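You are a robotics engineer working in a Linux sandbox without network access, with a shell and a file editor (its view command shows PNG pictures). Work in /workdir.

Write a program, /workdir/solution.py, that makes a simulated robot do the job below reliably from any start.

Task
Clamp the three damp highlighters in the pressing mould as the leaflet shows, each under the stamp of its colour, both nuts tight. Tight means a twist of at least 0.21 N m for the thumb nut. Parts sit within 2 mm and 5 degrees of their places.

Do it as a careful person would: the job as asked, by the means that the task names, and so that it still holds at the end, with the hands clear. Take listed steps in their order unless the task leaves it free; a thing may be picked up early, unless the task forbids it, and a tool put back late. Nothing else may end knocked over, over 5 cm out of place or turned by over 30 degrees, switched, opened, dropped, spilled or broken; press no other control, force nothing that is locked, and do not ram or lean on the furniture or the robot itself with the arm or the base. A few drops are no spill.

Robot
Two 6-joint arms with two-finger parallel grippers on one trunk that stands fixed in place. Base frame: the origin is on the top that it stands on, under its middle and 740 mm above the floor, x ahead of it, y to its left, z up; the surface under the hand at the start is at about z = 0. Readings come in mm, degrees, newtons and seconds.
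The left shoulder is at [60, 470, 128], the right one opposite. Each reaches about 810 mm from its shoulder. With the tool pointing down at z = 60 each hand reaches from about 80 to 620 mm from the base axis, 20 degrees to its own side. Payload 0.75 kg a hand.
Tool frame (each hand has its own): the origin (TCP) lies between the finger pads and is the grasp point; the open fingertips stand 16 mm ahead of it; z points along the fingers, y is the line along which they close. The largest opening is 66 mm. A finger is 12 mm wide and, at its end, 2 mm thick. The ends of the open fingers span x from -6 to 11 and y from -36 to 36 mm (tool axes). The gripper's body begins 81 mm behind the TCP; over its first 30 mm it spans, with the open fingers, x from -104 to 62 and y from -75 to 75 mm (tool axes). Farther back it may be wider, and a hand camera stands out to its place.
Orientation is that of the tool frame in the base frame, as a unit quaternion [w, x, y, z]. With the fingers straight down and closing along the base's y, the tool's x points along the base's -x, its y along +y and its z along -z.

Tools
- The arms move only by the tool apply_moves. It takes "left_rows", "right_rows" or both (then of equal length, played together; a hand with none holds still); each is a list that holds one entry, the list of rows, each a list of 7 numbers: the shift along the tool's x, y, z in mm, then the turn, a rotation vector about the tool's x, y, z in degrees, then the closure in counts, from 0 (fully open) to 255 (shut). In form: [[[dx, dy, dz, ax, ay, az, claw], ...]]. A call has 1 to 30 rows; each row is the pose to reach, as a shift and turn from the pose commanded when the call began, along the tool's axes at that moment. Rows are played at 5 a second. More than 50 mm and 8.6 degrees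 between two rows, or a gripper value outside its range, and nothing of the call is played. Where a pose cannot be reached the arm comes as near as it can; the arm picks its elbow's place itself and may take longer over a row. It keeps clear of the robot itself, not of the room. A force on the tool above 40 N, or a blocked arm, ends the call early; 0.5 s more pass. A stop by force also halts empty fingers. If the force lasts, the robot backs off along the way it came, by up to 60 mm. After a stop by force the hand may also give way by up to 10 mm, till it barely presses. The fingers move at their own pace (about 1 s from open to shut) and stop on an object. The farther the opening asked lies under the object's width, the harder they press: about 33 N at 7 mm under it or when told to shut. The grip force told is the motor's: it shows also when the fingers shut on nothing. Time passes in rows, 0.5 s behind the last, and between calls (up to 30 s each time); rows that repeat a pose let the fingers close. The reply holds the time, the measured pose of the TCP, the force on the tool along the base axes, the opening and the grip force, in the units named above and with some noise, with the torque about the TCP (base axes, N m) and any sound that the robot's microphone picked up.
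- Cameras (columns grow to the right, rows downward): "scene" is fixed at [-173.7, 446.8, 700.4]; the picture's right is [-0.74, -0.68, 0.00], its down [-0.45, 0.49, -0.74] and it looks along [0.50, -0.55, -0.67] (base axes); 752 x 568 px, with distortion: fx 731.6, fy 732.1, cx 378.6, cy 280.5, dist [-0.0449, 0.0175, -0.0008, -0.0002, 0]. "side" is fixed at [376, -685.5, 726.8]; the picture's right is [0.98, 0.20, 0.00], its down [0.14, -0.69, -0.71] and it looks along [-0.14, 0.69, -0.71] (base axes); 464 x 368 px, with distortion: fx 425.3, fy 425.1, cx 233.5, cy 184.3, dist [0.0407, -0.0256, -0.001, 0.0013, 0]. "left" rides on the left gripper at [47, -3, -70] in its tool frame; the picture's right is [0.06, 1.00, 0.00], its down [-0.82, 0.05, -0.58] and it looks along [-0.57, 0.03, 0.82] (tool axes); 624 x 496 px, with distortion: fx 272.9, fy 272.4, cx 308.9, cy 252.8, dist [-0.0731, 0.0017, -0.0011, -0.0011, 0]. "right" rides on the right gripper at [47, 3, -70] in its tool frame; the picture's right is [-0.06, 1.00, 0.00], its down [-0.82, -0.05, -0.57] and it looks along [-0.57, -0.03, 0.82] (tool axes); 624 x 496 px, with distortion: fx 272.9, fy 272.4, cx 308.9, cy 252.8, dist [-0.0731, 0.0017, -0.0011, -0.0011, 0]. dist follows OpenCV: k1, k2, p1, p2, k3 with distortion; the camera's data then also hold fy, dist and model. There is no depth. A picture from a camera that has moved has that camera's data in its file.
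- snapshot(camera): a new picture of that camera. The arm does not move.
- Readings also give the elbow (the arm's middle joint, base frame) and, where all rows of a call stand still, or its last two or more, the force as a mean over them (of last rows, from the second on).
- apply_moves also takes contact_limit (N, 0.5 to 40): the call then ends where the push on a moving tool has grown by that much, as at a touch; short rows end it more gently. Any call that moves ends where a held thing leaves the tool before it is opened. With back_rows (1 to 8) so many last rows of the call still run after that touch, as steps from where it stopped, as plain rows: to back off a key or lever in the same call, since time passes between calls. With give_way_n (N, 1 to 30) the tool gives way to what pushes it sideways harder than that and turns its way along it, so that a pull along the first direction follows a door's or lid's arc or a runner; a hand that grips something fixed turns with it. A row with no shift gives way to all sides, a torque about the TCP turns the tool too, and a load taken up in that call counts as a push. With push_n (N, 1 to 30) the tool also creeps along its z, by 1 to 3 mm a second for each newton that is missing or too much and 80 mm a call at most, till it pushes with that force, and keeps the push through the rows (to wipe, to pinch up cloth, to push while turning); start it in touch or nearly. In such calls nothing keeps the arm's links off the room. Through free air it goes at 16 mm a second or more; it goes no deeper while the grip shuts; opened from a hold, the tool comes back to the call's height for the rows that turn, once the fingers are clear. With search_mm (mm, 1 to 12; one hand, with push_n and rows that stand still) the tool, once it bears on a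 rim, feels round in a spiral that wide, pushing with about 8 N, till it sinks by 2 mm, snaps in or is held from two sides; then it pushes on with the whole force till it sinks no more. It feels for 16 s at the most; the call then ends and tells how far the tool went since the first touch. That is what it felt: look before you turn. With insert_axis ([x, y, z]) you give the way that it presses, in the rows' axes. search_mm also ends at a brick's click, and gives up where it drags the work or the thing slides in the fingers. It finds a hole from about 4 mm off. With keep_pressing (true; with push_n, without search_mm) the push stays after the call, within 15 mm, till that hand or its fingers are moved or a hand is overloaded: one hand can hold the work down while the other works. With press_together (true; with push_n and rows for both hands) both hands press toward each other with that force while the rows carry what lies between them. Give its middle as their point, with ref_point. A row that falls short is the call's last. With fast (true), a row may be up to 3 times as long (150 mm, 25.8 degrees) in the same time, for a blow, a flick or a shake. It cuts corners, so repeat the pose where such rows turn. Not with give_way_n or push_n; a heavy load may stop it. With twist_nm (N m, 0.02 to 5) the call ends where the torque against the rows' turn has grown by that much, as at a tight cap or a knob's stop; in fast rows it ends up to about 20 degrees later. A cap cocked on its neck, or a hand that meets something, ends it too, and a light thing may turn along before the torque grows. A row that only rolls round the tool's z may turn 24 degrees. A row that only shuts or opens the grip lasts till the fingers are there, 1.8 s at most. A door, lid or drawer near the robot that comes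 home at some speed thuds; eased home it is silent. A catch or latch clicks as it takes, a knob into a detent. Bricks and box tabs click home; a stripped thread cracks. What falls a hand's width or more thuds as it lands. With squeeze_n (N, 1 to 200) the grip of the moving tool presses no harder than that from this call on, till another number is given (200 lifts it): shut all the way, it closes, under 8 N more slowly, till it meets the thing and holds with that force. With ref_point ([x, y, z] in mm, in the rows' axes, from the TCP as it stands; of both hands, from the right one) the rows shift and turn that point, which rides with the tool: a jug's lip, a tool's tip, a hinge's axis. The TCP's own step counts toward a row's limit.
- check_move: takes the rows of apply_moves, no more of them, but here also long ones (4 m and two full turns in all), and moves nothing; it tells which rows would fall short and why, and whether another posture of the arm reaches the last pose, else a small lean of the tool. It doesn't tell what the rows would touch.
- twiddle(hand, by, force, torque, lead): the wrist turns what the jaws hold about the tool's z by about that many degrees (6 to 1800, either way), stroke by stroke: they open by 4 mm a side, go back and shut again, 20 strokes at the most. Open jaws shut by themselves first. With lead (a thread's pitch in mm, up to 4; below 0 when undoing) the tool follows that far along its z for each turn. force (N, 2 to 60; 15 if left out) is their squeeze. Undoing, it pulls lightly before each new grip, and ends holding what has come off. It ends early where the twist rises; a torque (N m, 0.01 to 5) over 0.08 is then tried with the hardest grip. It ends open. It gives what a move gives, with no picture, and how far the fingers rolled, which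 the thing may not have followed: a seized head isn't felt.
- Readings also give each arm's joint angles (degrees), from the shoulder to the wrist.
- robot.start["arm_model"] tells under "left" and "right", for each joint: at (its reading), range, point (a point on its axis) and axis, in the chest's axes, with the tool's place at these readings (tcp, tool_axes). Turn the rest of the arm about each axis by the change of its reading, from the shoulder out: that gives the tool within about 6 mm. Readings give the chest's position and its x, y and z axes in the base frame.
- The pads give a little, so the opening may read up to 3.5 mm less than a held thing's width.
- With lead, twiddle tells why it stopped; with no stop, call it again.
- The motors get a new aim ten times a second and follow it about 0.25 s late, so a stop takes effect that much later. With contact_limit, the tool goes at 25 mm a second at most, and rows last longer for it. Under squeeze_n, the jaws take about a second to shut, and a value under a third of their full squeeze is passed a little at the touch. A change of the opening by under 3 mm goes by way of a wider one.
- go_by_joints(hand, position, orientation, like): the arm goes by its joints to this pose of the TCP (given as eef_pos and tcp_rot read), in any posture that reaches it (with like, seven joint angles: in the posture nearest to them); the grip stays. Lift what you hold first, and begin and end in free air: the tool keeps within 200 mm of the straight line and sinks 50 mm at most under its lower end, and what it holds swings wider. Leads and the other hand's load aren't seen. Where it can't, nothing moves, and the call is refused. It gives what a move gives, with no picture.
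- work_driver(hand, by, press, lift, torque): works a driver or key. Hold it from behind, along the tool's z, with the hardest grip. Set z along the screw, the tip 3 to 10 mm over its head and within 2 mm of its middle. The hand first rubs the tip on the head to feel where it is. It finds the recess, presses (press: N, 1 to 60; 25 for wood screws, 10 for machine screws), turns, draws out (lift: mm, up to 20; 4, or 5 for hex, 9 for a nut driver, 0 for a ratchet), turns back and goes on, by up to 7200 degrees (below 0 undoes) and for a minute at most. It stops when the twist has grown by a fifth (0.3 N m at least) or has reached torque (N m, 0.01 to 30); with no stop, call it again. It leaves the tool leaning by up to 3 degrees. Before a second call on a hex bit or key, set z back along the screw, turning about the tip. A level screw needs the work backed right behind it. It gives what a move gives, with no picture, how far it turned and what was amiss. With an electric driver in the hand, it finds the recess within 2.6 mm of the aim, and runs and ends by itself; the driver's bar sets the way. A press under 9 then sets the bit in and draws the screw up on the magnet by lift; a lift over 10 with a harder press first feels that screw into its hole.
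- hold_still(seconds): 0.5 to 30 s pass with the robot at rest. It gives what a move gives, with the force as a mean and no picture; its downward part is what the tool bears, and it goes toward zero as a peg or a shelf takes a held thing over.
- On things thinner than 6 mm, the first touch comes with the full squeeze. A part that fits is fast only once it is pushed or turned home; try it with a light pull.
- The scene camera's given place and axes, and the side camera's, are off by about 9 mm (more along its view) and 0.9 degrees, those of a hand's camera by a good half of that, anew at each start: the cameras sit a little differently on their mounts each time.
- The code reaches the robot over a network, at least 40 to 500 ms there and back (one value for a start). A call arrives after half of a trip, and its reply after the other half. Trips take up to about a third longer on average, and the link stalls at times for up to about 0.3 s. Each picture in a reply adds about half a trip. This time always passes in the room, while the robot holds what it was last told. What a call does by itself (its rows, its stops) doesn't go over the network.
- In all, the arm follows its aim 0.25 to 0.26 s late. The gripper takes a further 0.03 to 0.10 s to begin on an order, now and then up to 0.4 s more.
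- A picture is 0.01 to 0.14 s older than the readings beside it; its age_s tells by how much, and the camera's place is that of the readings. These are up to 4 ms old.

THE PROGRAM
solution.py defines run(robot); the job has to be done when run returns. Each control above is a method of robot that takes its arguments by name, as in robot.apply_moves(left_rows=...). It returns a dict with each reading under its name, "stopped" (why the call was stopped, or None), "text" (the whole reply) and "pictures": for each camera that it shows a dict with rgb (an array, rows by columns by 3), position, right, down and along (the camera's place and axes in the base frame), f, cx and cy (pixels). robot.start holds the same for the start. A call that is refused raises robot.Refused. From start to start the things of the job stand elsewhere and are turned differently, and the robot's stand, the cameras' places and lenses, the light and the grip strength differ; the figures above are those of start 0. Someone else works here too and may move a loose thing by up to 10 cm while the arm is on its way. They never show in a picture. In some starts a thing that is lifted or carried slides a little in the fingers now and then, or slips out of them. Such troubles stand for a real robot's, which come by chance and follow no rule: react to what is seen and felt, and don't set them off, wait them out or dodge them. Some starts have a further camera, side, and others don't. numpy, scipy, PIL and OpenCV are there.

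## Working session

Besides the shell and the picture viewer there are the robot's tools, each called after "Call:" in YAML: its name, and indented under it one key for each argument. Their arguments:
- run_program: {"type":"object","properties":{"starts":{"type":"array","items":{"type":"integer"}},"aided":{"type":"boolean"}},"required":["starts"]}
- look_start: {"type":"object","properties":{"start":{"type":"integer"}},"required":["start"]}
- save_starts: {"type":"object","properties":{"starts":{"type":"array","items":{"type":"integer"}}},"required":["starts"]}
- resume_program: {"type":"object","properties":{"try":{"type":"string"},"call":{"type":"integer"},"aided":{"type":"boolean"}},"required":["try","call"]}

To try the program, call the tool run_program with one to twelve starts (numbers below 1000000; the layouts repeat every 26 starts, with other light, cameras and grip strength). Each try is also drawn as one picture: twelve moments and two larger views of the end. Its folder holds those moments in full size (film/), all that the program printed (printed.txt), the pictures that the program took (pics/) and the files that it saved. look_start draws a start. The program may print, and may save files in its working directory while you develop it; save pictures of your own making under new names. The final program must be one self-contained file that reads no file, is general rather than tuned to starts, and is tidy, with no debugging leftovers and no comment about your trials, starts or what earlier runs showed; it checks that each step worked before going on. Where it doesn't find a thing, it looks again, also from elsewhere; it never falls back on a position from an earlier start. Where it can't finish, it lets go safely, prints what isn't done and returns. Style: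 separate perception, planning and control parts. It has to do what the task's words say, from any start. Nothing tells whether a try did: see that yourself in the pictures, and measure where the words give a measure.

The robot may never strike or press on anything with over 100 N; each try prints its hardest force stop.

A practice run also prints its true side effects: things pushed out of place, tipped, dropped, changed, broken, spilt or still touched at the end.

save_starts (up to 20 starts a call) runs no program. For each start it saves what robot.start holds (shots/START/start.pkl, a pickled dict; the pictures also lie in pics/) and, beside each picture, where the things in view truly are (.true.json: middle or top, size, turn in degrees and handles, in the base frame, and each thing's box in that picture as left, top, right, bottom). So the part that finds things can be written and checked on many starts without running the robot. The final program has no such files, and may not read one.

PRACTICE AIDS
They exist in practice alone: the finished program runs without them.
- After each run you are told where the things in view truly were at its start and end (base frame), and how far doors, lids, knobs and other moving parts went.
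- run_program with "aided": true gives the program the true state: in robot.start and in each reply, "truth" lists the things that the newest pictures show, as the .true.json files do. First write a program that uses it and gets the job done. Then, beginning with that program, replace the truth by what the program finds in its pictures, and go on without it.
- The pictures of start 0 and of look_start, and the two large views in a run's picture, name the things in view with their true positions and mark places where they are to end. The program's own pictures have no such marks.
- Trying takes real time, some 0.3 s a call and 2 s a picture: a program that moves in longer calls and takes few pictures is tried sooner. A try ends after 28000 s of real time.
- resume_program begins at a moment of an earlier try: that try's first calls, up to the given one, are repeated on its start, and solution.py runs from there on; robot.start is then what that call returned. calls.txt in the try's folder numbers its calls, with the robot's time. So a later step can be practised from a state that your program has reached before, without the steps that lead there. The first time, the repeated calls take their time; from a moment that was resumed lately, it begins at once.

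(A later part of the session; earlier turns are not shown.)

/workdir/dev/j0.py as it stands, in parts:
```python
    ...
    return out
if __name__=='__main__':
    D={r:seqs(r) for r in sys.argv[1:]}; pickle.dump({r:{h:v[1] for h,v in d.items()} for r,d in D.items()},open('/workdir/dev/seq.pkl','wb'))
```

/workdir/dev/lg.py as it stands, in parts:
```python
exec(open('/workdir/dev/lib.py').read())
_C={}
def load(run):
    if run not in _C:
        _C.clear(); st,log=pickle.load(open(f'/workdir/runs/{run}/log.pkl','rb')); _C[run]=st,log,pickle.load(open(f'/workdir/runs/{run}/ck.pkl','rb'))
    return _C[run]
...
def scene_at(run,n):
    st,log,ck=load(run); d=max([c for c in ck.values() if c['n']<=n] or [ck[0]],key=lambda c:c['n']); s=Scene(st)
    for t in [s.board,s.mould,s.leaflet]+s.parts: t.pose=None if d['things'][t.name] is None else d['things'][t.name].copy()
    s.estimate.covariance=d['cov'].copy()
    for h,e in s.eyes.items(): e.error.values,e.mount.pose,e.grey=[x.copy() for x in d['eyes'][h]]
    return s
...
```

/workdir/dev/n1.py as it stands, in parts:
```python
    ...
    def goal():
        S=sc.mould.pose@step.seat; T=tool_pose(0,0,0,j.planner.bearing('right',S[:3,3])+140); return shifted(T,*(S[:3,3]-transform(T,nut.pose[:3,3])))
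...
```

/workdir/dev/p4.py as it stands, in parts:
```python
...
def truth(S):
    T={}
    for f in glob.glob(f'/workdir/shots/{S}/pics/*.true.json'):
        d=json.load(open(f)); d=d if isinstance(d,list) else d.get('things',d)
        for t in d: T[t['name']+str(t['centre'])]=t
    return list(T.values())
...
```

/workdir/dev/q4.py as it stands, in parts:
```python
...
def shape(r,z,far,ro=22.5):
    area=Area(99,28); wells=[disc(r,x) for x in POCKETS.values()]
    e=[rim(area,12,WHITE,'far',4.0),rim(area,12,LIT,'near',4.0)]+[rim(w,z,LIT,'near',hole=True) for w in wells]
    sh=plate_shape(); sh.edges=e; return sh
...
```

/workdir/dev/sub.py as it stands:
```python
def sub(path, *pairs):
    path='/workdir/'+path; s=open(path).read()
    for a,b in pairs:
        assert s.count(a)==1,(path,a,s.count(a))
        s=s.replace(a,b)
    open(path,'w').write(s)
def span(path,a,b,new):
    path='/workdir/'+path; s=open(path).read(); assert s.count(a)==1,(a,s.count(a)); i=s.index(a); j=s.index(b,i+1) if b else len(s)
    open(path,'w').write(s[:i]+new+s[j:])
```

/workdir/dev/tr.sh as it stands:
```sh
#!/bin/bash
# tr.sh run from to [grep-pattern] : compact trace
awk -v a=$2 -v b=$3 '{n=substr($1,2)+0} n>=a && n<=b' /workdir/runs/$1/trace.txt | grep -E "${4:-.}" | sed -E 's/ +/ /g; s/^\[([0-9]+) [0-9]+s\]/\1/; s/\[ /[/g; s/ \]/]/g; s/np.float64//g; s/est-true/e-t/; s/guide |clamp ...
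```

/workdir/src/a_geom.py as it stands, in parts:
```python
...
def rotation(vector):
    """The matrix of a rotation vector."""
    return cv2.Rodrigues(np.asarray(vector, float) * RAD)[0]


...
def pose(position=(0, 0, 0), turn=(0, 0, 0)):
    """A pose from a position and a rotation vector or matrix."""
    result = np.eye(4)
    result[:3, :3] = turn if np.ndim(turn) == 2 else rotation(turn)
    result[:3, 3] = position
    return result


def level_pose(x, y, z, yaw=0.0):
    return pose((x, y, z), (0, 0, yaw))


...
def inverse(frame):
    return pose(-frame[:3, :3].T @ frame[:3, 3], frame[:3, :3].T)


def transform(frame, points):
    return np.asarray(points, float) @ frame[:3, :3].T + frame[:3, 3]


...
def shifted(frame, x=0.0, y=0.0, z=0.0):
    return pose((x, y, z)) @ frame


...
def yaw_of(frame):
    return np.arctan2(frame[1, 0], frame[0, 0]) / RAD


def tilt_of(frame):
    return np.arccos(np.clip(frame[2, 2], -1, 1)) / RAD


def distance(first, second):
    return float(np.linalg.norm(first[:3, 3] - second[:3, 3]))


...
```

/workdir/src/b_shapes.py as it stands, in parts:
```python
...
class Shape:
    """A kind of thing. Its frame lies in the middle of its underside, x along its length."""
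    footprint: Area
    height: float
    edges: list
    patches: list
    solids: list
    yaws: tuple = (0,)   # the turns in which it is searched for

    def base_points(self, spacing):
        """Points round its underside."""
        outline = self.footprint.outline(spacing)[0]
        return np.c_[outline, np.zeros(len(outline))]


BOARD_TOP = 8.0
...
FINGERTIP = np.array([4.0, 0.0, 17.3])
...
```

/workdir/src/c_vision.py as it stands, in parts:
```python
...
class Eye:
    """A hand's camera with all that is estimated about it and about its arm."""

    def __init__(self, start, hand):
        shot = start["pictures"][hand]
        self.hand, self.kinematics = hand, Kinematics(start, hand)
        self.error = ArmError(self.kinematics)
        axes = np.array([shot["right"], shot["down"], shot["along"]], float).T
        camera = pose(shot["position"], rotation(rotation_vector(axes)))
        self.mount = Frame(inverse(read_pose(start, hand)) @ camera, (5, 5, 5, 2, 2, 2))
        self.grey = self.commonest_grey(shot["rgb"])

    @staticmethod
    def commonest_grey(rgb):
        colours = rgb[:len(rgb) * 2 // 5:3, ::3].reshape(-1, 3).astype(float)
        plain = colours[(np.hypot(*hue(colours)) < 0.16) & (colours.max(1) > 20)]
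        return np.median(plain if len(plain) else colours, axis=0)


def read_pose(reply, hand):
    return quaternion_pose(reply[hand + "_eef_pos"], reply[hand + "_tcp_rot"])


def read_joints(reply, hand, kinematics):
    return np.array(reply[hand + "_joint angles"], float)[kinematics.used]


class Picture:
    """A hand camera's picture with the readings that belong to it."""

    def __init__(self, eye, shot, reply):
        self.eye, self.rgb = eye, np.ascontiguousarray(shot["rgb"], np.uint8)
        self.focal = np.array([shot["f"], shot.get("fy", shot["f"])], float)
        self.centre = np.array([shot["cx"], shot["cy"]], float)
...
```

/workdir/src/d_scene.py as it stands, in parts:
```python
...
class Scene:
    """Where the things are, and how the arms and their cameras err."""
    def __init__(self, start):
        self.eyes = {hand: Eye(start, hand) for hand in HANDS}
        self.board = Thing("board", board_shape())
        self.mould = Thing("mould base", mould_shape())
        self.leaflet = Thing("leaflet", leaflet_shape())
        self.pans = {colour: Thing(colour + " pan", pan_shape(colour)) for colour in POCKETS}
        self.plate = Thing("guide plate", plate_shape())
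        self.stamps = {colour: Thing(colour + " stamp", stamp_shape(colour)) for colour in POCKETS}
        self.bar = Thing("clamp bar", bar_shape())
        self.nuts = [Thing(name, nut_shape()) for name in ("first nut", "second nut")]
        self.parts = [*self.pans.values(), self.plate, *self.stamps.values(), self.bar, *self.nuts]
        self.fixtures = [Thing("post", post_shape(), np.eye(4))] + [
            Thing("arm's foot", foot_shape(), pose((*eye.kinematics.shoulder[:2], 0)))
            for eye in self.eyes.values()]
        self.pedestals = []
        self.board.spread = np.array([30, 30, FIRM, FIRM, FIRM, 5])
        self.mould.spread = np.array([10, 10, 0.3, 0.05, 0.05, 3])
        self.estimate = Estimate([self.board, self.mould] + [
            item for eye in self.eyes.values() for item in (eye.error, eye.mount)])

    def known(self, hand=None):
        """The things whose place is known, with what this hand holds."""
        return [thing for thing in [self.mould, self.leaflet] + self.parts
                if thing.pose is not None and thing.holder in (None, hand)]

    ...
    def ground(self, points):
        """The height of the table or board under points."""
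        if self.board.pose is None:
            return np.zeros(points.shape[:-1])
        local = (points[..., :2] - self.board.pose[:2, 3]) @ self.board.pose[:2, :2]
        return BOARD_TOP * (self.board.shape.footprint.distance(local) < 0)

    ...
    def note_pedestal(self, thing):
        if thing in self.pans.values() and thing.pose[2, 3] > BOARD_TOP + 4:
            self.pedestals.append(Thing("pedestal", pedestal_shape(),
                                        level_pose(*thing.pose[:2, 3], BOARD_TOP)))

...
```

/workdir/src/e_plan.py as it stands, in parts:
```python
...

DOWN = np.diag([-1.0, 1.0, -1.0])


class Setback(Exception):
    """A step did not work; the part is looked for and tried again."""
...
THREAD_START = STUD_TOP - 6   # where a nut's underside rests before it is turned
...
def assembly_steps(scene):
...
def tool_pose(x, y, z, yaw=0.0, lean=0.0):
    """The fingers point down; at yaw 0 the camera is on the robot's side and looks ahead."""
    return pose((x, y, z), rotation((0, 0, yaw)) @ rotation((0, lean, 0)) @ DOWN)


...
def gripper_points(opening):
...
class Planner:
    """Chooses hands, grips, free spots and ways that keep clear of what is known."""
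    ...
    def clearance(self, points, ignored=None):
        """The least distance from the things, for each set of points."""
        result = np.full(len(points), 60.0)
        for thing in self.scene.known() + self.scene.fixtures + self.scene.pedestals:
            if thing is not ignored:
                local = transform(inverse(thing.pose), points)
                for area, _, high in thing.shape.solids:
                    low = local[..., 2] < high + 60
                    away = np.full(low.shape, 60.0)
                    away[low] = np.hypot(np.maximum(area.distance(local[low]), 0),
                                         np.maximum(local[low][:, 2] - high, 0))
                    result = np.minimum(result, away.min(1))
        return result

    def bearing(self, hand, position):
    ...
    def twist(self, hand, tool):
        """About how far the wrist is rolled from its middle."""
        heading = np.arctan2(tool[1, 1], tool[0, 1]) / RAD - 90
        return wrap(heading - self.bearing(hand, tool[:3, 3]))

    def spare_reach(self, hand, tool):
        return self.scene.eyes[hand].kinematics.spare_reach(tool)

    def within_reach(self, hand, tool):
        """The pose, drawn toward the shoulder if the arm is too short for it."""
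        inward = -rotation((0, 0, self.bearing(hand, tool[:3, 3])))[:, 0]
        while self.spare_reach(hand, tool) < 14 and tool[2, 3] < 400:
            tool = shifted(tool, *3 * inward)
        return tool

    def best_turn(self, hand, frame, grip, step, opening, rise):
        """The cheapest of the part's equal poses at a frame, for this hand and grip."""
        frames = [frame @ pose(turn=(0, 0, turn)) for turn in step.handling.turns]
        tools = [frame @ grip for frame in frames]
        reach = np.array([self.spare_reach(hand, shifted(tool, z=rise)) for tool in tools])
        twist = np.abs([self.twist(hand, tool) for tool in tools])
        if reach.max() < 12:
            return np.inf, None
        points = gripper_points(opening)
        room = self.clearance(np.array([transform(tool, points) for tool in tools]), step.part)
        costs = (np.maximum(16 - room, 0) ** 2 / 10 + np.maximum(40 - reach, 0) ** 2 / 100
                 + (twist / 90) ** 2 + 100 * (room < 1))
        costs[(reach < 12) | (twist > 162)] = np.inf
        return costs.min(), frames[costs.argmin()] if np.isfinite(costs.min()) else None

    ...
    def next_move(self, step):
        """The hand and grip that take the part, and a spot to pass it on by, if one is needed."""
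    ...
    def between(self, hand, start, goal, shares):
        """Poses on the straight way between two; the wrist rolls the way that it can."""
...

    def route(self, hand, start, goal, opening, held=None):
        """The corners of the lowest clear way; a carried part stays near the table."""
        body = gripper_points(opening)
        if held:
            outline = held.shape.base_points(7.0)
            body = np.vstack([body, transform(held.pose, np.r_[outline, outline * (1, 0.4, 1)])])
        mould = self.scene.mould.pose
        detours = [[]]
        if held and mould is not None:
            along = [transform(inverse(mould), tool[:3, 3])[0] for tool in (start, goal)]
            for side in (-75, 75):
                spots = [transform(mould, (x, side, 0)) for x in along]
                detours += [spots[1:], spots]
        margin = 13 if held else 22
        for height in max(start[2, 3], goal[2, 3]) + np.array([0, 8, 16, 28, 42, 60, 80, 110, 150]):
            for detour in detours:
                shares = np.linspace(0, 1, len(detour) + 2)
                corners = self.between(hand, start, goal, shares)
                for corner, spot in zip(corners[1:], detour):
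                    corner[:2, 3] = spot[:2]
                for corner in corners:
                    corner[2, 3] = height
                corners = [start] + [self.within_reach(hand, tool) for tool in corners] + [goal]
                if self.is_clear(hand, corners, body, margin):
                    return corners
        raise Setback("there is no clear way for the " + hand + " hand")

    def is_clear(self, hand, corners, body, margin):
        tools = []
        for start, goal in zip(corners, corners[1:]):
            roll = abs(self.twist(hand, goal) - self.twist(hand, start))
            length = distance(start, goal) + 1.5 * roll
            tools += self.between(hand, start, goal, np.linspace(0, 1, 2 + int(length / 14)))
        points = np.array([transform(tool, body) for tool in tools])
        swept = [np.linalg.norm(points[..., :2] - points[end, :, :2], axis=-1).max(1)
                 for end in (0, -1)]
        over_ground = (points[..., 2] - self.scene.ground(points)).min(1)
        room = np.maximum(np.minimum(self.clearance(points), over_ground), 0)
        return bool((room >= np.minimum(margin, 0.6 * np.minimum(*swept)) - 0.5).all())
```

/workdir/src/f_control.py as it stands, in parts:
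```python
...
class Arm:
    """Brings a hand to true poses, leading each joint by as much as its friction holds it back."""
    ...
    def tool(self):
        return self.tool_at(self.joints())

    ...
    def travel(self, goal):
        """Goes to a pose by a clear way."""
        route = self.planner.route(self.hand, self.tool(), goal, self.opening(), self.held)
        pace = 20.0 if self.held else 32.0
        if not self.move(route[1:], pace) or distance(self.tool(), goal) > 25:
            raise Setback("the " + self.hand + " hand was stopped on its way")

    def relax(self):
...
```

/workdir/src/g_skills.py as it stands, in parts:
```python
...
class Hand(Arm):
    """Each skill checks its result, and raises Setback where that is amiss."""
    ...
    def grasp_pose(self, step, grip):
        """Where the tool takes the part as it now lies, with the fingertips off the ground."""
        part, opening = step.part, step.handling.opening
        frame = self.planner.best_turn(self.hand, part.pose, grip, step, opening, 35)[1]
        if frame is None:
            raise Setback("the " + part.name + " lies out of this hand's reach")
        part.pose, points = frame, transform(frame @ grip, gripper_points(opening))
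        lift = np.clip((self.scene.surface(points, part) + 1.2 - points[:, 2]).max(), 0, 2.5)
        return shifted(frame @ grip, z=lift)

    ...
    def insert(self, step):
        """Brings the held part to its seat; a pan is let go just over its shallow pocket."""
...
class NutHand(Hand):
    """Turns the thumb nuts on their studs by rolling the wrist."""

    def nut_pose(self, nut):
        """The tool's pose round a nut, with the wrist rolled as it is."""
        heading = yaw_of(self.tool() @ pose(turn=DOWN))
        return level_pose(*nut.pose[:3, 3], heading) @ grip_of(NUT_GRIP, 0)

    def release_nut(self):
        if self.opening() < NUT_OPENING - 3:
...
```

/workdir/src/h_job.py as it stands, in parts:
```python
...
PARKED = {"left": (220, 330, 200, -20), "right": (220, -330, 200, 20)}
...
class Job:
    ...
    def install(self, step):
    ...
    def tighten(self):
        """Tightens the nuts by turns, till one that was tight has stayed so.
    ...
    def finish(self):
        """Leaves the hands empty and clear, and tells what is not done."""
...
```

View /workdir/runs/019_start107/film.png

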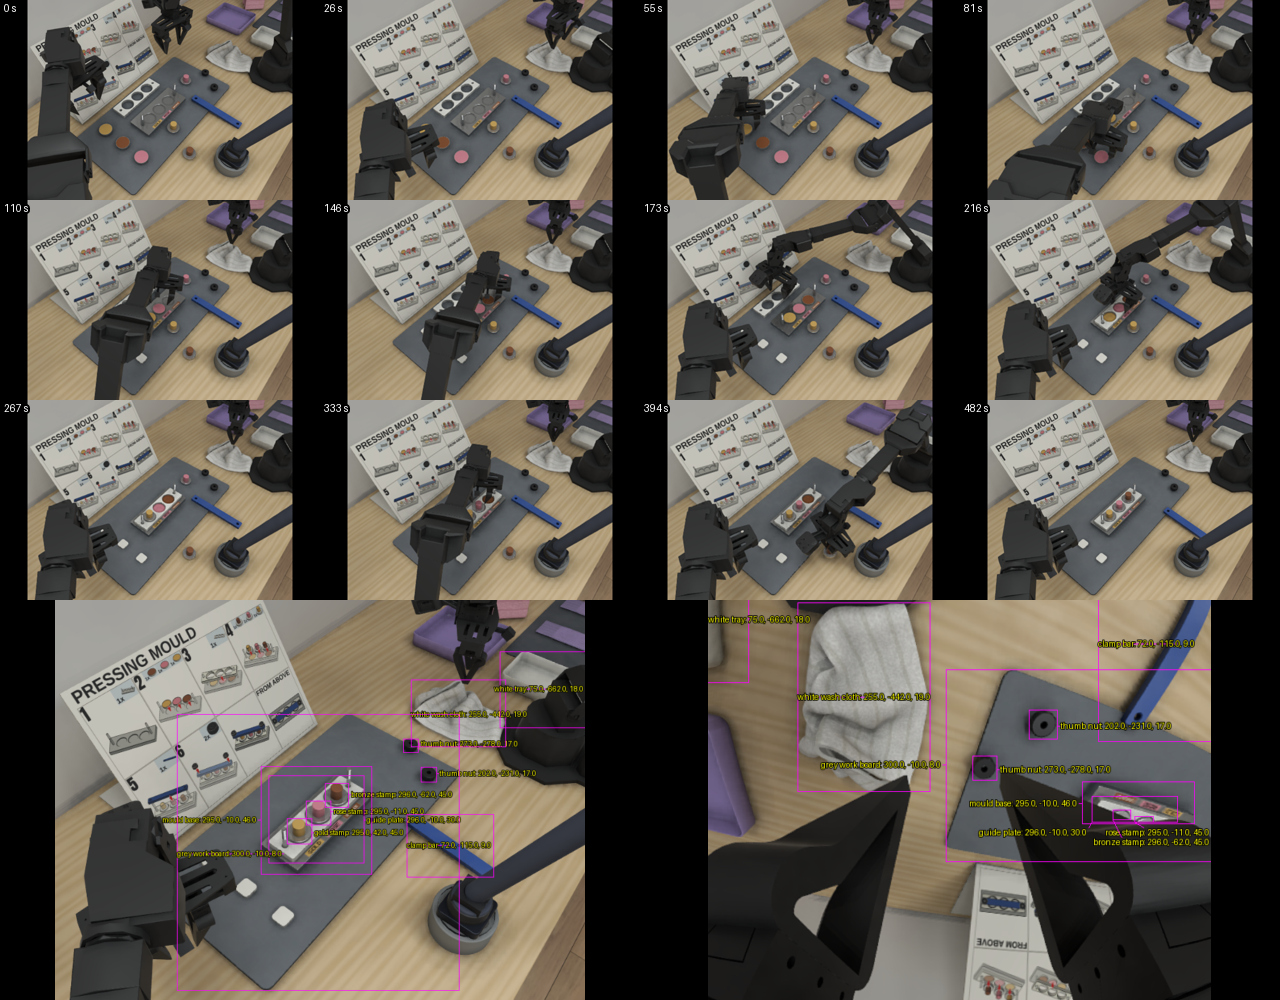

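```bash
cd /workdir; W=200 dev/tr.sh 019_start104 70 100 'STEP|held|find|reloc|SETB|SEATED|choose'; echo; W=200 dev/tr.sh 019_start104 205 232 'STEP|held|find|reloc|SETB|SEATED|choose'; ls dev; cat dev/lib.py
```

```text
71 reloc bronze pan 1.00 [303.8 167.6 14.9] yaw -75.0 tilt [0.2 -0.4] | e-t [3.8 -0.4 -0.1] ttilt 0 tz [15.0, 23.0]
77 held bronze pan 1.00 [-2.6 -0. -18.9] yaw 0.0 tilt [7.8 -0.] w 42.70 | e-t [4.2 0.1 -0.3] ttilt 0 tz [31.0, 39.0]
78 reply apply_moves stopped in row 8 (left hand): the held thing left the tool; the commanded pose is now the measured one | stopped in row 8 (left hand): the held thing left the tool; the commanded 
78 SETBACK the left hand was stopped on its way
82 find bronze pan (False,) [275.9 164.4 9.6] yaw -0.0 tilt [-9.6 0.8] | e-t [5.2 -0.6 -2.4] ttilt 11 tz [8.0, 24.0]
82 choose bronze pan left lean 8 spot None
85 reloc bronze pan 1.00 [275.5 165.3 11.3] yaw -0.1 tilt [-9.6 0.2] | e-t [4.8 0.3 -0.7] ttilt 11 tz [8.0, 24.0]
87 reloc bronze pan 1.00 [275.2 165.2 12.2] yaw -0.1 tilt [-9.4 0.3] | e-t [4.6 0.2 0.1] ttilt 11 tz [8.0, 24.0]
94 held bronze pan 1.00 [-2.6 -0.1 -20.5] yaw 0.2 tilt [6.5 0.4] w 42.70 | e-t [4.9 0.1 0.4] ttilt 11 tz [22.0, 39.0]
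96 held bronze pan 1.00 [-3.4 -0.1 -21.4] yaw 0.2 tilt [7.3 0.2] w 42.70 | e-t [4.1 -0. 0.6] ttilt 1 tz [39.0, 48.0]
98 held bronze pan 1.00 [-3.1 -0.1 -21.7] yaw 0.2 tilt [6.8 0.2] w 42.70 | e-t [3.9 0.3 -0.2] ttilt 1 tz [32.0, 41.0]

205 reloc bronze stamp 0.98 [120.8 -206.1 0.4] yaw 75.0 tilt [0.1 0.3] | e-t [3.8 -0. 0.4] ttilt 0 tz [0.0, 32.0]
211 held bronze stamp 1.00 [-3.2 -0. -28.9] yaw 0.1 tilt [-0.1 -0.1] w 20.60 | e-t [3. 0.3 0.2] ttilt 0 tz [13.0, 46.0]
212 reply apply_moves stopped in row 12 (right hand): the held thing left the tool; the commanded pose is now the measured one | stopped in row 12 (right hand): the held thing left the tool; the comma
212 SETBACK the right hand was stopped on its way
216 find bronze stamp (False,) [131.4 -177.9 -2.] yaw -0.0 tilt [-0.9 0.2] | e-t [4.2 0.2 -2.] ttilt 0 tz [0.0, 32.0]
216 choose bronze stamp right lean 0 spot None
219 reloc bronze stamp 0.98 [131.2 -177.7 0.] yaw 75.0 tilt [0.1 0.3] | e-t [4.3 0.3 0.] ttilt 0 tz [0.0, 32.0]
221 reloc bronze stamp 0.98 [131.2 -177.9 0.2] yaw 75.0 tilt [0.1 0.3] | e-t [4.2 0.2 0.2] ttilt 0 tz [0.0, 32.0]
229 held bronze stamp 1.00 [-4. -0.1 -28.7] yaw -0.0 tilt [0. 0.1] w 20.80 | e-t [3.7 0.2 -0.1] ttilt 0 tz [11.0, 44.0]
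231 held bronze stamp 0.97 [-3.9 0. -28.8] yaw -0.0 tilt [-0. 0.1] w 20.80 | e-t [4.5 0.4 0.4] ttilt 0 tz [49.0, 81.0]
ba0.pkl
ba0.py
base.py
col0.py
e1.py
e2.py
e3.py
e4.py
fr0.py
g0.py
g1.py
g2.py
g3.py
geo.py
hooks.py
j0.py
j1.py
j2.py
j3.py
kin0.py
lg.py
lib.py
model0.py
mounts.pkl
n1.py
n2.py
n3.py
p1.py
p2.py
p3.py
p4.py
p5.py
plot.py
q1.py
q2.py
q3.py
q4.py
q5.py
rows.pkl
seq.pkl
src_old_0
sub.py
t.py
t1.py
tr.sh
v.py
z.py
import glob,pickle,time,sys,json,os
for _f in sorted(glob.glob('/workdir/src/*.py')): exec(compile(open(_f).read(),_f,'exec'))
from PIL import Image
np.set_printoptions(suppress=True,precision=2,linewidth=220)
def overlay(pic,things,others=(),sc=1.0,reach=3,gamma=True):
    im=np.clip(pic.rgb/pic.eye.grey*95,0,255).astype(np.uint8)
    im=cv2.resize(im,None,fx=sc,fy=sc,interpolation=cv2.INTER_CUBIC)
    for t in things:
        if t.pose is None: continue
        s=sight(pic,t,[o for o in others if o is not t and o.pose is not None],reach)
        for u,e in zip(pic.project(s.points)[0],s.errors):
            cv2.circle(im,tuple(np.round(((u+.5)*sc-.5)*16).astype(int)),14,(0,255,0) if abs(e)<1.2 else (255,255,0) if np.isfinite(e) else (255,0,0),-1,cv2.LINE_AA,4)
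    return im
def sheet(ims,cols,name='t1'):
    h=max(i.shape[0] for i in ims); w=max(i.shape[1] for i in ims)
    W=np.zeros((h*((len(ims)+cols-1)//cols),w*cols,3),np.uint8)
    for j,i in enumerate(ims): W[j//cols*h:j//cols*h+i.shape[0],j%cols*w:j%cols*w+i.shape[1]]=i
    Image.fromarray(W).save(f'/workdir/pics/{name}.png')
SURV=(1,2,6,13,15,21,23,24)
def survey(S):
    d=pickle.load(open(f'/workdir/runs/007_start{S}/survey.pkl','rb')); st=d['start']
    eyes={h:Eye(st,h) for h in('left','right')}
    pics=[Picture(eyes[h],st['pictures'][h],st) for h in('right','left')]+[Picture(eyes[l['hand']],l['pic'],l['read']) for l in d['log']]
    return st,eyes,pics
```

```bash
cd /workdir; cat > dev/q5.py <<'E'
exec(open('/workdir/dev/lg.py').read())
s=scene_at('019_start107',258)
for t in s.parts[:7]: t.seated=True
p=Planner(s); st=assembly_steps(s)[7]
for P in [pose((75.3,-115.3,3.),rotation((-2.2,-2.2,0))@rotation((0,0,-3))),pose((74.8,-115.3,2.1),rotation((1.1,-3.1,0))@rotation((0,0,-3.2)))]:
    s.bar.pose=P
    h,g,spot=p.next_move(st); print(h,tilt_of(g@pose(turn=DOWN)),spot)
    for turn in (0,180):
        T=P@pose(turn=(0,0,turn))@g
        print(turn,p.twist(h,T),p.clearance(transform(T,gripper_points(44))[None],s.bar))
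    print(yaw_of(p.best_turn(h,P,g,st,44,35)[1]))
E
python3 dev/q5.py
```

```text
right 0.0 None
0 -90.1827542601762 [19.6]
180 88.85177867131404 [14.6]
-2.957970525717171
right 0.0 None
0 -90.42841952687807 [21.72]
180 88.60363220378451 [17.04]
176.76630406519314
```

```bash
cd /workdir; python3 - <<'E'
exec(open('/workdir/dev/sub.py').read())
span('src/e_plan.py','    def route(self','    def is_clear','''    def detours(self, start, goal, held):
        """Lists of spots to pass, each with the share of the wrist's roll that is done by then.

        First come the straight way and those along the mould's sides; as a last resort, the hand
        rolls over the middle of the table, where it has room."""
        mould, near = self.scene.mould.pose, [[]]
        if held:
            first, last = (transform(inverse(mould), tool[:3, 3]) for tool in (start, goal))
            side = np.copysign(64 + held.shape.footprint.half_y, first[1])
            for across in (side, -side):
                entry, end = (transform(mould, (x, across, 0)) for x in (first[0], last[0]))
                near += [[(end, 1)], [(entry, 0.5), (end, 1)]]
        middle = OPEN_MIDDLE, (start[1, 3] + goal[1, 3]) / 2
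        return near, [[(middle, 0), (middle, 1)]]

    def corners(self, hand, start, goal, detour, height):
        """A way at one height; to a higher goal it climbs at the last spot of its detour."""
        inner = self.between(hand, start, goal, [0] + [share for _, share in detour] + [1])
        for corner, (spot, _) in zip(inner[1:], detour):
            corner[:2, 3] = spot[:2]
        inner.insert(-1, inner[-2].copy())
        for index, corner in enumerate(inner):
            corner[2, 3] = height if index < len(inner) - 2 else max(height, goal[2, 3])
        return [start] + [self.within_reach(hand, tool) for tool in inner] + [goal]

    def route(self, hand, start, goal, opening, held=None):
        """The corners of the lowest clear way; a carried part stays low for as long as it can."""
        body, lowest = gripper_points(opening), max(start[2, 3], goal[2, 3])
        if held:
            outline, lowest = held.shape.base_points(7.0), start[2, 3]
            body = np.vstack([body, transform(held.pose, np.r_[outline, outline * (1, 0.4, 1)])])
        for detours in self.detours(start, goal, held):
            for height, detour in itertools.product(lowest + ROUTE_RISES, detours):
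                corners = self.corners(hand, start, goal, detour, height)
                if detour and max(abs(self.twist(hand, tool)) for tool in corners) > 168:
                    continue
                if detour or height > goal[2, 3] - 15:
                    if self.is_clear(hand, corners, body, 13 if held else 22):
                        return corners
        raise Setback("there is no clear way for the " + hand + " hand")

''')
sub('src/e_plan.py',
('''DOWN = np.diag([-1.0, 1.0, -1.0])
''','''DOWN = np.diag([-1.0, 1.0, -1.0])
OPEN_MIDDLE = 250.0   # how far ahead of the robot's post a hand can roll freely
ROUTE_RISES = np.array([0, 8, 16, 28, 42, 58, 75, 95, 120, 150, 190])
'''),
('''    def best_turn(self, hand, frame, grip, step, opening, rise):
        """The cheapest of the part's equal poses at a frame, for this hand and grip."""
''','''    def best_turn(self, hand, frame, grip, step, opening, rise, change=0.0):
        """The cheapest of the part's equal poses; any but the frame's own costs a change more."""
'''),
('''        costs[(reach < 12)''','''        costs[1:] += change
        costs[(reach < 12)'''))
sub('src/g_skills.py',('opening, 35)[1]','opening, 35, 0.5)[1]'))
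sub('src/f_control.py',('''            raise Setback("the " + self.hand + " hand was stopped on its way")
''','''            raise Setback(self.link.reply["stopped"] or "the " + self.hand + " hand fell short")
'''))
E
cat > dev/dry.py <<'E'
exec(open('/workdir/dev/lib.py').read())
import io,contextlib,collections
class R:
    Refused=KeyError
    def __init__(s,st): s.start=st
W={'w':0}; LOG=[]
def _tool(s): return s.P
def _move(s,corners,*a,**k):
    for c in corners:
        if s.planner.spare_reach(s.hand,c)<2: LOG.append(('reach',s.hand,c[:3,3].round()))
        if abs(s.planner.twist(s.hand,c))>170: LOG.append(('twist',s.hand,c[:3,3].round()))
    if s.held and len(corners)>2: W.setdefault('ways',[]).append((s.held.name,[tuple(int(v) for v in transform(c,s.held.pose[:3,3])) for c in [s.P]+list(corners)]))
    s.P=corners[-1]; return True
def _settle(s,goal,*a,**k): s.P=goal; return 0.,0.
def _so(s,o,sq=0): s.O=o if o else W['w']-1
Arm.tool=_tool; Arm.move=_move; Arm.settle=_settle; Arm.nudge=_settle; Arm.set_opening=_so; Arm.opening=lambda s:s.O; Arm.relax=lambda s:None
Hand.look=lambda s:None; Hand.watch=lambda s,step:None; Hand.held_offsets=lambda s,step:(0,step.entry-4)
Scene.relocate=Scene.backing=Scene.relocate_held=Scene.refine=lambda s,*a,**k:1.
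def _sl(s,step,*a): step.part.pose=s.scene.mould.pose@step.seat; return True
Job.is_seated=_sl
NutHand.gauge_nut=lambda s,nut:0; NutHand.start_thread=lambda s,n:None
def _rd(s,n,h): n.pose=shifted(n.pose,z=h-THREAD_START)
NutHand.run_down=_rd; NutHand.meet_bar=NutHand.screw=lambda s,n,a:0
_osd=Hand.set_down
def _sd(s,step,spot): _osd(s,step,spot); step.part.pose=level_pose(*step.part.pose[:2,3],BOARD_TOP,yaw_of(step.part.pose)); W['relay']=W.get('relay',0)+1
Hand.set_down=_sd
def layout(S):
    st=pickle.load(open(f'/workdir/shots/{S}/start.pkl','rb')); T={}
    for f in glob.glob(f'/workdir/shots/{S}/pics/*.true.json'):
        L=json.load(open(f)); L=L if isinstance(L,list) else L['things']
        for x in L:
            if 'centre' in x: T[(x['name'],tuple(x['centre']))]=x
    j=Job(R(st)); s=j.scene; L=list(T.values())
    def get(n): return [x for x in L if n in x['name']]
    def put(t,x,z=None): t.pose=level_pose(*x['centre'][:2],x['centre'][2]-t.shape.height/2 if z is None else z,x.get('yaw',0))
    put(s.board,get('work board')[0],0); put(s.mould,get('mould base')[0],8)
    lf=get('leaflet')
    if lf: put(s.leaflet,lf[0],0); s.leaflet.pose=s.leaflet.pose@pose((0,-68,0))
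    for t in s.parts:
        if t in s.nuts: c=get('thumb nut'); put(t,c[min(s.nuts.index(t),len(c)-1)])
        else:
            c=get(t.name)
            if not c: return None
            put(t,c[0]); s.note_pedestal(t)
    for h,a in j.hands.items(): a.P=tool_pose(*PARKED[h]); a.O=66
    return j
def free(j,t,P,gap):
    s=j.scene; old=t.pose; t.pose=None
    pts=transform(P,np.vstack([t.shape.base_points(5)*k for k in (1,.6,.2)])); pts[:,2]=1
    ok=j.planner.clearance(pts[None],t)[0]>gap; t.pose=old; return ok
def disturb(j,t,rng,far=100,gap=6):
    for _ in range(200):
        a=rng.uniform(0,6.283); d=rng.uniform(35,far); x,y=t.pose[:2,3]+d*np.array([np.cos(a),np.sin(a)])
        P=level_pose(x,y,float(j.scene.ground(np.array([x,y,0]))),yaw_of(t.pose)+rng.uniform(-1,1)*(20 if far<=100 else 180))
        if x>20 and -440<y<260 and x<540 and free(j,t,P,gap): t.pose=P; return
def play(j):
    out=io.StringIO(); LOG.clear(); W['ways']=[]; W['relay']=0
    with contextlib.redirect_stdout(out):
        try:
            for st in j.steps: W['w']=st.handling.width; P0=st.part.pose; j.install(st)
            j.tighten(); j.finish()
        except (Failure,Setback) as e: print('FAIL',e,P0[:2,3].round(),round(yaw_of(P0)),'board',j.scene.board.pose[:2,3])
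    return [l for l in out.getvalue().split('\n') if l and 'Done' not in l]
if __name__=='__main__':
    mode,n0,n1=sys.argv[1],int(sys.argv[2]),int(sys.argv[3]); bad=0; t0=time.time()
    for k in range(n0,n1):
        rng=np.random.default_rng(k); j=layout(k%26)
        if j is None: continue
        if mode=='d':
            for i in rng.choice(10,4,replace=False): disturb(j,j.scene.parts[i],rng)
        r=play(j)
        if r or LOG: print(k,collections.Counter(r),LOG[:3])
        bad+=any('FAIL' in l for l in r)
        if mode=='v':
            for w in W['ways']: print(w)
    print('bad',bad,'time',time.time()-t0)
E
python3 dev/dry.py v 0 2; python3 dev/dry.py n 0 26
```

```text
('gold pan', [(380, 168, 29), (380, 168, 37), (379, 42, 37), (379, 42, 38), (295, 41, 38), (295, 42, 38)])
('rose pan', [(220, 168, 29), (220, 168, 37), (207, -10, 37), (207, -10, 38), (295, -10, 38), (295, -10, 38)])
('bronze pan', [(299, 167, 29), (299, 167, 37), (208, 168, 37), (208, -62, 37), (208, -62, 38), (295, -61, 38), (295, -62, 38)])
('guide plate', [(400, -10, 22), (400, -10, 22), (387, -9, 22), (387, -9, 98), (295, -10, 98), (295, -10, 98)])
('gold stamp', [(409, -196, 22), (409, -196, 38), (409, -196, 50), (295, 42, 50), (295, 42, 50)])
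('rose stamp', [(433, -296, 20), (433, -296, 28), (378, -9, 28), (378, -9, 50), (295, -10, 50), (295, -10, 50)])
('bronze stamp', [(117, -206, 13), (117, -206, 21), (377, -206, 21), (378, -61, 21), (378, -61, 50), (295, -62, 50), (295, -62, 50)])
('clamp bar', [(195, -10, 22), (195, -10, 22), (218, -10, 22), (218, -10, 98), (295, -10, 98), (295, -10, 98)])
('first nut', [(103, -329, 14), (103, -329, 14), (103, -329, 21), (210, 30, 21), (210, 29, 21)])
('first nut', [(210, 29, 21), (210, 29, 21), (216, 77, 21), (216, 77, 98), (295, 77, 98), (295, 77, 98)])
('second nut', [(308, -274, 22), (308, -274, 22), (373, -97, 22), (373, -97, 98), (295, -97, 98), (295, -97, 98)])
('gold pan', [(430, 168, 29), (430, 168, 29), (429, 42, 29), (429, 42, 38), (345, 41, 38), (345, 42, 38)])
('rose pan', [(270, 168, 29), (270, 168, 44), (429, 168, 44), (409, 16, 44), (409, 16, 44), (345, -10, 44), (345, -10, 38)])
('bronze pan', [(350, 168, 29), (350, 168, 44), (429, 168, 44), (408, 18, 45), (408, 18, 45), (250, -9, 45), (250, -10, 22)])
('bronze pan', [(250, -10, 22), (250, -10, 50), (429, -61, 50), (429, -61, 50), (345, -62, 50), (345, -62, 38)])
('guide plate', [(472, -96, 22), (472, -96, 38), (423, -26, 38), (412, -40, 98), (345, -10, 98), (345, -10, 98)])
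('gold stamp', [(250, 71, 22), (250, 71, 64), (258, 41, 64), (258, 41, 64), (345, 42, 64), (345, 42, 50)])
('rose stamp', [(336, -330, 14), (336, -330, 42), (258, -10, 42), (258, -10, 49), (345, -9, 49), (345, -10, 50)])
('bronze stamp', [(476, -304, 19), (476, -304, 27), (428, -61, 27), (428, -61, 50), (345, -61, 50), (345, -62, 50)])
('clamp bar', [(138, 59, 14), (138, 59, 22), (267, -10, 22), (267, -10, 98), (345, -10, 98), (345, -10, 98)])
('first nut', [(200, -195, 15), (200, -195, 15), (200, -195, 21), (260, 30, 22), (260, 29, 21)])
('first nut', [(260, 29, 22), (260, 29, 22), (266, 77, 22), (266, 77, 98), (345, 77, 98), (345, 77, 98)])
('second nut', [(267, -169, 22), (267, -169, 22), (266, -97, 22), (266, -97, 98), (345, -97, 98), (345, -97, 98)])
bad 0 time 37.93064045906067
bad 0 time 402.36164021492004
```

```bash
cd /workdir; python3 - <<'E'
exec(open('/workdir/dev/sub.py').read())
span('src/e_plan.py','    def detours(self','    def corners','''    def detours(self, start, goal, held):
        """Lists of spots to pass, each with the share of the wrist's roll that is done by then:
        none, the open middle of the table, or for a carried part either side of the mould."""
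        mould, middle = self.scene.mould.pose, (OPEN_MIDDLE, (start[1, 3] + goal[1, 3]) / 2)
        result = [[], [(middle, 0), (middle, 1)]]
        for side in (-1, 1) if held else ():
            along = [transform(inverse(mould), tool[:3, 3])[0] for tool in (start, goal)]
            first, last = (transform(mould, (x, side * (64 + held.shape.footprint.half_y), 0))
                           for x in along)
            result += [[(last, 1)], [(first, 0.5), (last, 1)]]
        return result

''')
span('src/e_plan.py','    def route(self','    def is_clear','''    @staticmethod
    def effort(corners):
        """The length of a way; a stretch counts the more, the farther a part would fall from it."""
        places = np.array([corner[:3, 3] for corner in corners])
        heights = (places[1:, 2] + places[:-1, 2]) / 2
        return np.linalg.norm(np.diff(places, axis=0), axis=1) @ (heights + 20)

    def route(self, hand, start, goal, opening, held=None):
        """The corners of the clear way that takes the least effort."""
        body, lowest = gripper_points(opening), max(start[2, 3], goal[2, 3])
        if held:
            outline, lowest = held.shape.base_points(7.0), start[2, 3]
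            body = np.vstack([body, transform(held.pose, np.r_[outline, outline * (1, 0.4, 1)])])
        ways = [self.corners(hand, start, goal, detour, lowest + rise)
                for detour in self.detours(start, goal, held) for rise in ROUTE_RISES]
        for corners in sorted(ways, key=self.effort):
            if self.is_clear(hand, corners, body, 13 if held else 22):
                return corners
        raise Setback("there is no clear way for the " + hand + " hand")

''')
sub('src/e_plan.py',('''        tools = []
        for start, goal in zip(corners, corners[1:]):
''','''        if max(abs(self.twist(hand, corner)) for corner in corners[2:]) > 168:
            return False
        tools = []
        for start, goal in zip(corners, corners[1:]):
'''))
E
python3 -m cProfile -s tottime dev/dry.py v 0 2 | head -40
```

```text
('gold pan', [(380, 168, 29), (380, 168, 37), (379, 42, 37), (379, 42, 38), (295, 41, 38), (295, 42, 38)])
('rose pan', [(220, 168, 29), (220, 168, 37), (207, -10, 37), (207, -10, 38), (295, -10, 38), (295, -10, 38)])
('bronze pan', [(299, 167, 29), (299, 167, 37), (208, 168, 37), (208, -62, 37), (208, -62, 38), (295, -61, 38), (295, -62, 38)])
('guide plate', [(400, -10, 22), (400, -10, 22), (387, -9, 22), (387, -9, 98), (295, -10, 98), (295, -10, 98)])
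('gold stamp', [(409, -196, 22), (409, -196, 38), (364, 13, 38), (363, 11, 50), (295, 42, 50), (295, 42, 50)])
('rose stamp', [(433, -296, 20), (433, -296, 28), (378, -9, 28), (378, -9, 50), (295, -10, 50), (295, -10, 50)])
('bronze stamp', [(117, -206, 13), (117, -206, 56), (208, -62, 56), (208, -62, 56), (295, -62, 56), (295, -62, 50)])
('clamp bar', [(195, -10, 22), (195, -10, 50), (250, -10, 50), (250, -10, 50), (250, -10, 98), (295, -10, 98), (295, -10, 98)])
('first nut', [(103, -329, 14), (103, -329, 14), (103, -329, 21), (210, 30, 21), (210, 29, 21)])
('first nut', [(210, 29, 21), (210, 29, 64), (250, 53, 64), (250, 53, 64), (250, 53, 98), (295, 77, 98), (295, 77, 98)])
('second nut', [(308, -274, 22), (308, -274, 22), (250, -185, 22), (250, -185, 22), (250, -185, 98), (295, -97, 98), (295, -97, 98)])
('gold pan', [(430, 168, 29), (430, 168, 29), (429, 42, 29), (429, 42, 38), (345, 41, 38), (345, 42, 38)])
('rose pan', [(270, 168, 29), (270, 168, 56), (248, 79, 56), (248, 79, 56), (248, 79, 56), (345, -10, 56), (345, -10, 38)])
('bronze pan', [(350, 168, 29), (350, 168, 56), (247, 78, 56), (249, 79, 57), (249, 79, 57), (250, -9, 57), (250, -10, 22)])
('bronze pan', [(250, -10, 22), (250, -10, 64), (250, -10, 64), (345, -62, 64), (345, -62, 38)])
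('guide plate', [(472, -96, 22), (472, -96, 38), (423, -26, 38), (412, -40, 98), (345, -10, 98), (345, -10, 98)])
('gold stamp', [(250, 71, 22), (250, 71, 64), (248, 56, 64), (248, 56, 64), (248, 56, 64), (345, 42, 64), (345, 42, 50)])
('rose stamp', [(336, -330, 14), (336, -330, 42), (247, -169, 42), (248, -170, 42), (248, -170, 49), (345, -9, 49), (345, -10, 50)])
('bronze stamp', [(476, -304, 19), (476, -304, 27), (428, -61, 27), (428, -61, 50), (345, -61, 50), (345, -62, 50)])
('clamp bar', [(138, 59, 14), (138, 59, 22), (267, -10, 22), (267, -10, 98), (345, -10, 98), (345, -10, 98)])
('first nut', [(200, -195, 15), (200, -195, 15), (200, -195, 21), (260, 30, 22), (260, 29, 21)])
('first nut', [(260, 29, 22), (260, 29, 22), (260, 29, 98), (345, 77, 98), (345, 77, 98)])
('second nut', [(267, -169, 22), (267, -169, 22), (267, -169, 98), (345, -97, 98), (345, -97, 98)])
bad 0 time 36.54565763473511
         5755674 function calls (5739541 primitive calls) in 37.890 seconds

   Ordered by: internal time

   ncalls  tottime  percall  cumtime  percall filename:lineno(function)
     1319   14.220    0.011   22.987    0.017 e_plan.py:109(clearance)
    63066    5.223    0.000    5.223    0.000 b_shapes.py:81(distance)
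   157057    3.305    0.000    3.305    0.000 {Rodrigues}
   135130    2.739    0.000    2.809    0.000 a_geom.py:65(transform)
   140315    0.876    0.000    4.602    0.000 a_geom.py:44(pose)
   140353    0.623    0.000    0.854    0.000 _twodim_base_impl.py:176(eye)
    72310    0.560    0.000    0.560    0.000 {method 'reduce' of 'numpy.ufunc' objects}
   157057    0.543    0.000    4.039    0.000 a_geom.py:30(rotation)
    91339    0.524    0.000    0.993    0.000 _linalg.py:2623(norm)
    86672    0.521    0.000    0.521    0.000 e_plan.py:123(bearing)
   541415    0.474    0.000    0.474    0.000 {built-in method numpy.asarray}
```

```bash
cd /workdir; python3 - <<'E'
exec(open('/workdir/dev/sub.py').read())
span('src/e_plan.py','    def detours(self','    def corners','''    def detours(self, start, goal, held):
        """Lists of spots to pass, each with the share of the wrist's roll that is done by then.

        Usual are the straight way and, for a carried part, those by either side of the mould;
        the last resort leads over the open middle of the table."""
        mould, usual = self.scene.mould.pose, [[]]
        for side in (-1, 1) if held else ():
            along = [transform(inverse(mould), tool[:3, 3])[0] for tool in (start, goal)]
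            first, last = (transform(mould, (x, side * (64 + held.shape.footprint.half_y), 0))
                           for x in along)
            usual += [[(last, 1)], [(first, 0.5), (last, 1)]]
        middle = OPEN_MIDDLE, (start[1, 3] + goal[1, 3]) / 2
        return usual, [[(middle, 0), (middle, 1)]]

''')
sub('src/e_plan.py',('''        ways = [self.corners(hand, start, goal, detour, lowest + rise)
                for detour in self.detours(start, goal, held) for rise in ROUTE_RISES]
        for corners in sorted(ways, key=self.effort):
            if self.is_clear(hand, corners, body, 13 if held else 22):
                return corners
''','''        for detours in self.detours(start, goal, held):
            ways = [self.corners(hand, start, goal, detour, lowest + rise)
                    for detour in detours for rise in ROUTE_RISES]
            for corners in sorted(ways, key=self.effort):
                if self.is_clear(hand, corners, body, 13 if held else 22):
                    return corners
'''),
('''        heights = (places[1:, 2] + places[:-1, 2]) / 2
        return np.linalg.norm(np.diff(places, axis=0), axis=1) @ (heights + 20)
''','''        heights = (places[1:, 2] + places[:-1, 2]) / 2 - FINGERTIP[2]
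        return np.linalg.norm(np.diff(places, axis=0), axis=1) @ heights
'''),
('''        result = np.full(len(points), 60.0)
        for thing in self.scene.known() + self.scene.fixtures + self.scene.pedestals:
            if thing is not ignored:
                local = transform(inverse(thing.pose), points)
                for area, _, high in thing.shape.solids:
                    low = local[..., 2] < high + 60
                    away = np.full(low.shape, 60.0)
                    away[low] = np.hypot(np.maximum(area.distance(local[low]), 0),
                                         np.maximum(local[low][:, 2] - high, 0))
                    result = np.minimum(result, away.min(1))
        return result
''','''        flat = points.reshape(-1, 3)
        result = np.full(len(flat), FAR)
        for thing in self.scene.known() + self.scene.fixtures + self.scene.pedestals:
            if thing is not ignored:
                local, solids = transform(inverse(thing.pose), flat), thing.shape.solids
                near = np.flatnonzero(local[:, 2] < thing.shape.height + FAR)
                near = near[solids[0][0].distance(local[near]) < FAR]
                local = local[near]
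                for area, _, high in solids:
                    away = np.hypot(np.maximum(area.distance(local), 0),
                                    np.maximum(local[:, 2] - high, 0))
                    result[near] = np.minimum(result[near], away)
        return result.reshape(len(points), -1).min(1)
'''),
('''OPEN_MIDDLE =''','''FAR = 40.0            # what is farther off than this is not in the way
OPEN_MIDDLE ='''))
E
python3 dev/dry.py v 0 2 | head -40
```

```text
('gold pan', [(380, 168, 29), (380, 168, 37), (379, 42, 37), (379, 42, 38), (295, 41, 38), (295, 42, 38)])
('rose pan', [(220, 168, 29), (220, 168, 37), (207, -10, 37), (207, -10, 38), (295, -10, 38), (295, -10, 38)])
('bronze pan', [(299, 167, 29), (299, 167, 37), (208, 168, 37), (208, -62, 37), (208, -62, 38), (295, -61, 38), (295, -62, 38)])
('guide plate', [(400, -10, 22), (400, -10, 22), (387, -9, 22), (387, -9, 98), (295, -10, 98), (295, -10, 98)])
('gold stamp', [(409, -196, 22), (409, -196, 38), (364, 13, 38), (363, 11, 50), (295, 42, 50), (295, 42, 50)])
('rose stamp', [(433, -296, 20), (433, -296, 28), (378, -9, 28), (378, -9, 50), (295, -10, 50), (295, -10, 50)])
('bronze stamp', [(117, -206, 13), (117, -206, 56), (208, -62, 56), (208, -62, 56), (295, -62, 56), (295, -62, 50)])
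('clamp bar', [(195, -10, 22), (195, -10, 22), (218, -10, 22), (218, -10, 98), (295, -10, 98), (295, -10, 98)])
('first nut', [(103, -329, 14), (103, -329, 14), (103, -329, 21), (210, 30, 21), (210, 29, 21)])
('first nut', [(210, 29, 21), (210, 29, 21), (216, 77, 21), (216, 77, 98), (295, 77, 98), (295, 77, 98)])
('second nut', [(308, -274, 22), (308, -274, 22), (373, -97, 22), (373, -97, 98), (295, -97, 98), (295, -97, 98)])
('gold pan', [(430, 168, 29), (430, 168, 29), (429, 42, 29), (429, 42, 38), (345, 41, 38), (345, 42, 38)])
('rose pan', [(270, 168, 29), (270, 168, 56), (257, -10, 56), (257, -10, 56), (345, -10, 56), (345, -10, 38)])
('bronze pan', [(350, 168, 29), (350, 168, 56), (257, 168, 56), (258, -10, 57), (258, -10, 57), (250, -9, 57), (250, -10, 22)])
('bronze pan', [(250, -10, 22), (250, -10, 64), (250, -10, 64), (345, -62, 64), (345, -62, 38)])
('guide plate', [(472, -96, 22), (472, -96, 38), (423, -26, 38), (412, -40, 98), (345, -10, 98), (345, -10, 98)])
('gold stamp', [(250, 71, 22), (250, 71, 64), (258, 41, 64), (258, 41, 64), (345, 42, 64), (345, 42, 50)])
('rose stamp', [(336, -330, 14), (336, -330, 42), (258, -10, 42), (258, -10, 49), (345, -9, 49), (345, -10, 50)])
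('bronze stamp', [(476, -304, 19), (476, -304, 27), (428, -61, 27), (428, -61, 50), (345, -61, 50), (345, -62, 50)])
('clamp bar', [(138, 59, 14), (138, 59, 22), (267, -10, 22), (267, -10, 98), (345, -10, 98), (345, -10, 98)])
('first nut', [(200, -195, 15), (200, -195, 15), (200, -195, 21), (260, 30, 22), (260, 29, 21)])
('first nut', [(260, 29, 22), (260, 29, 22), (266, 77, 22), (266, 77, 98), (345, 77, 98), (345, 77, 98)])
('second nut', [(267, -169, 22), (267, -169, 22), (266, -97, 22), (266, -97, 98), (345, -97, 98), (345, -97, 98)])
bad 0 time 16.671820640563965
```

```bash
cd /workdir; python3 - <<'E'
exec(open('/workdir/dev/sub.py').read())
sub('src/b_shapes.py',('''    solids: list
''','''    solids: list         # each an area between two heights, the widest first
'''))
E
export OMP_NUM_THREADS=1 OPENBLAS_NUM_THREADS=1; (python3 dev/dry.py d 0 52 > /tmp/d1.txt &  python3 dev/dry.py d 52 104 > /tmp/d2.txt; wait); cut -c1-330 /tmp/d1.txt /tmp/d2.txt
```

```text
37 Counter({'there is no clear way for the left hand': 1}) [('reach', 'left', array([250., 140., 410.])), ('reach', 'left', array([250., 140., 410.])), ('reach', 'left', array([250., 140., 410.]))]
45 Counter({'there is no clear way for the left hand': 10, 'FAIL the gold stamp could not be seated [ 96. -21.] 43 board [350. -60.]': 1}) []
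bad 1 time 379.7592148780823
bad 0 time 364.8390579223633
```

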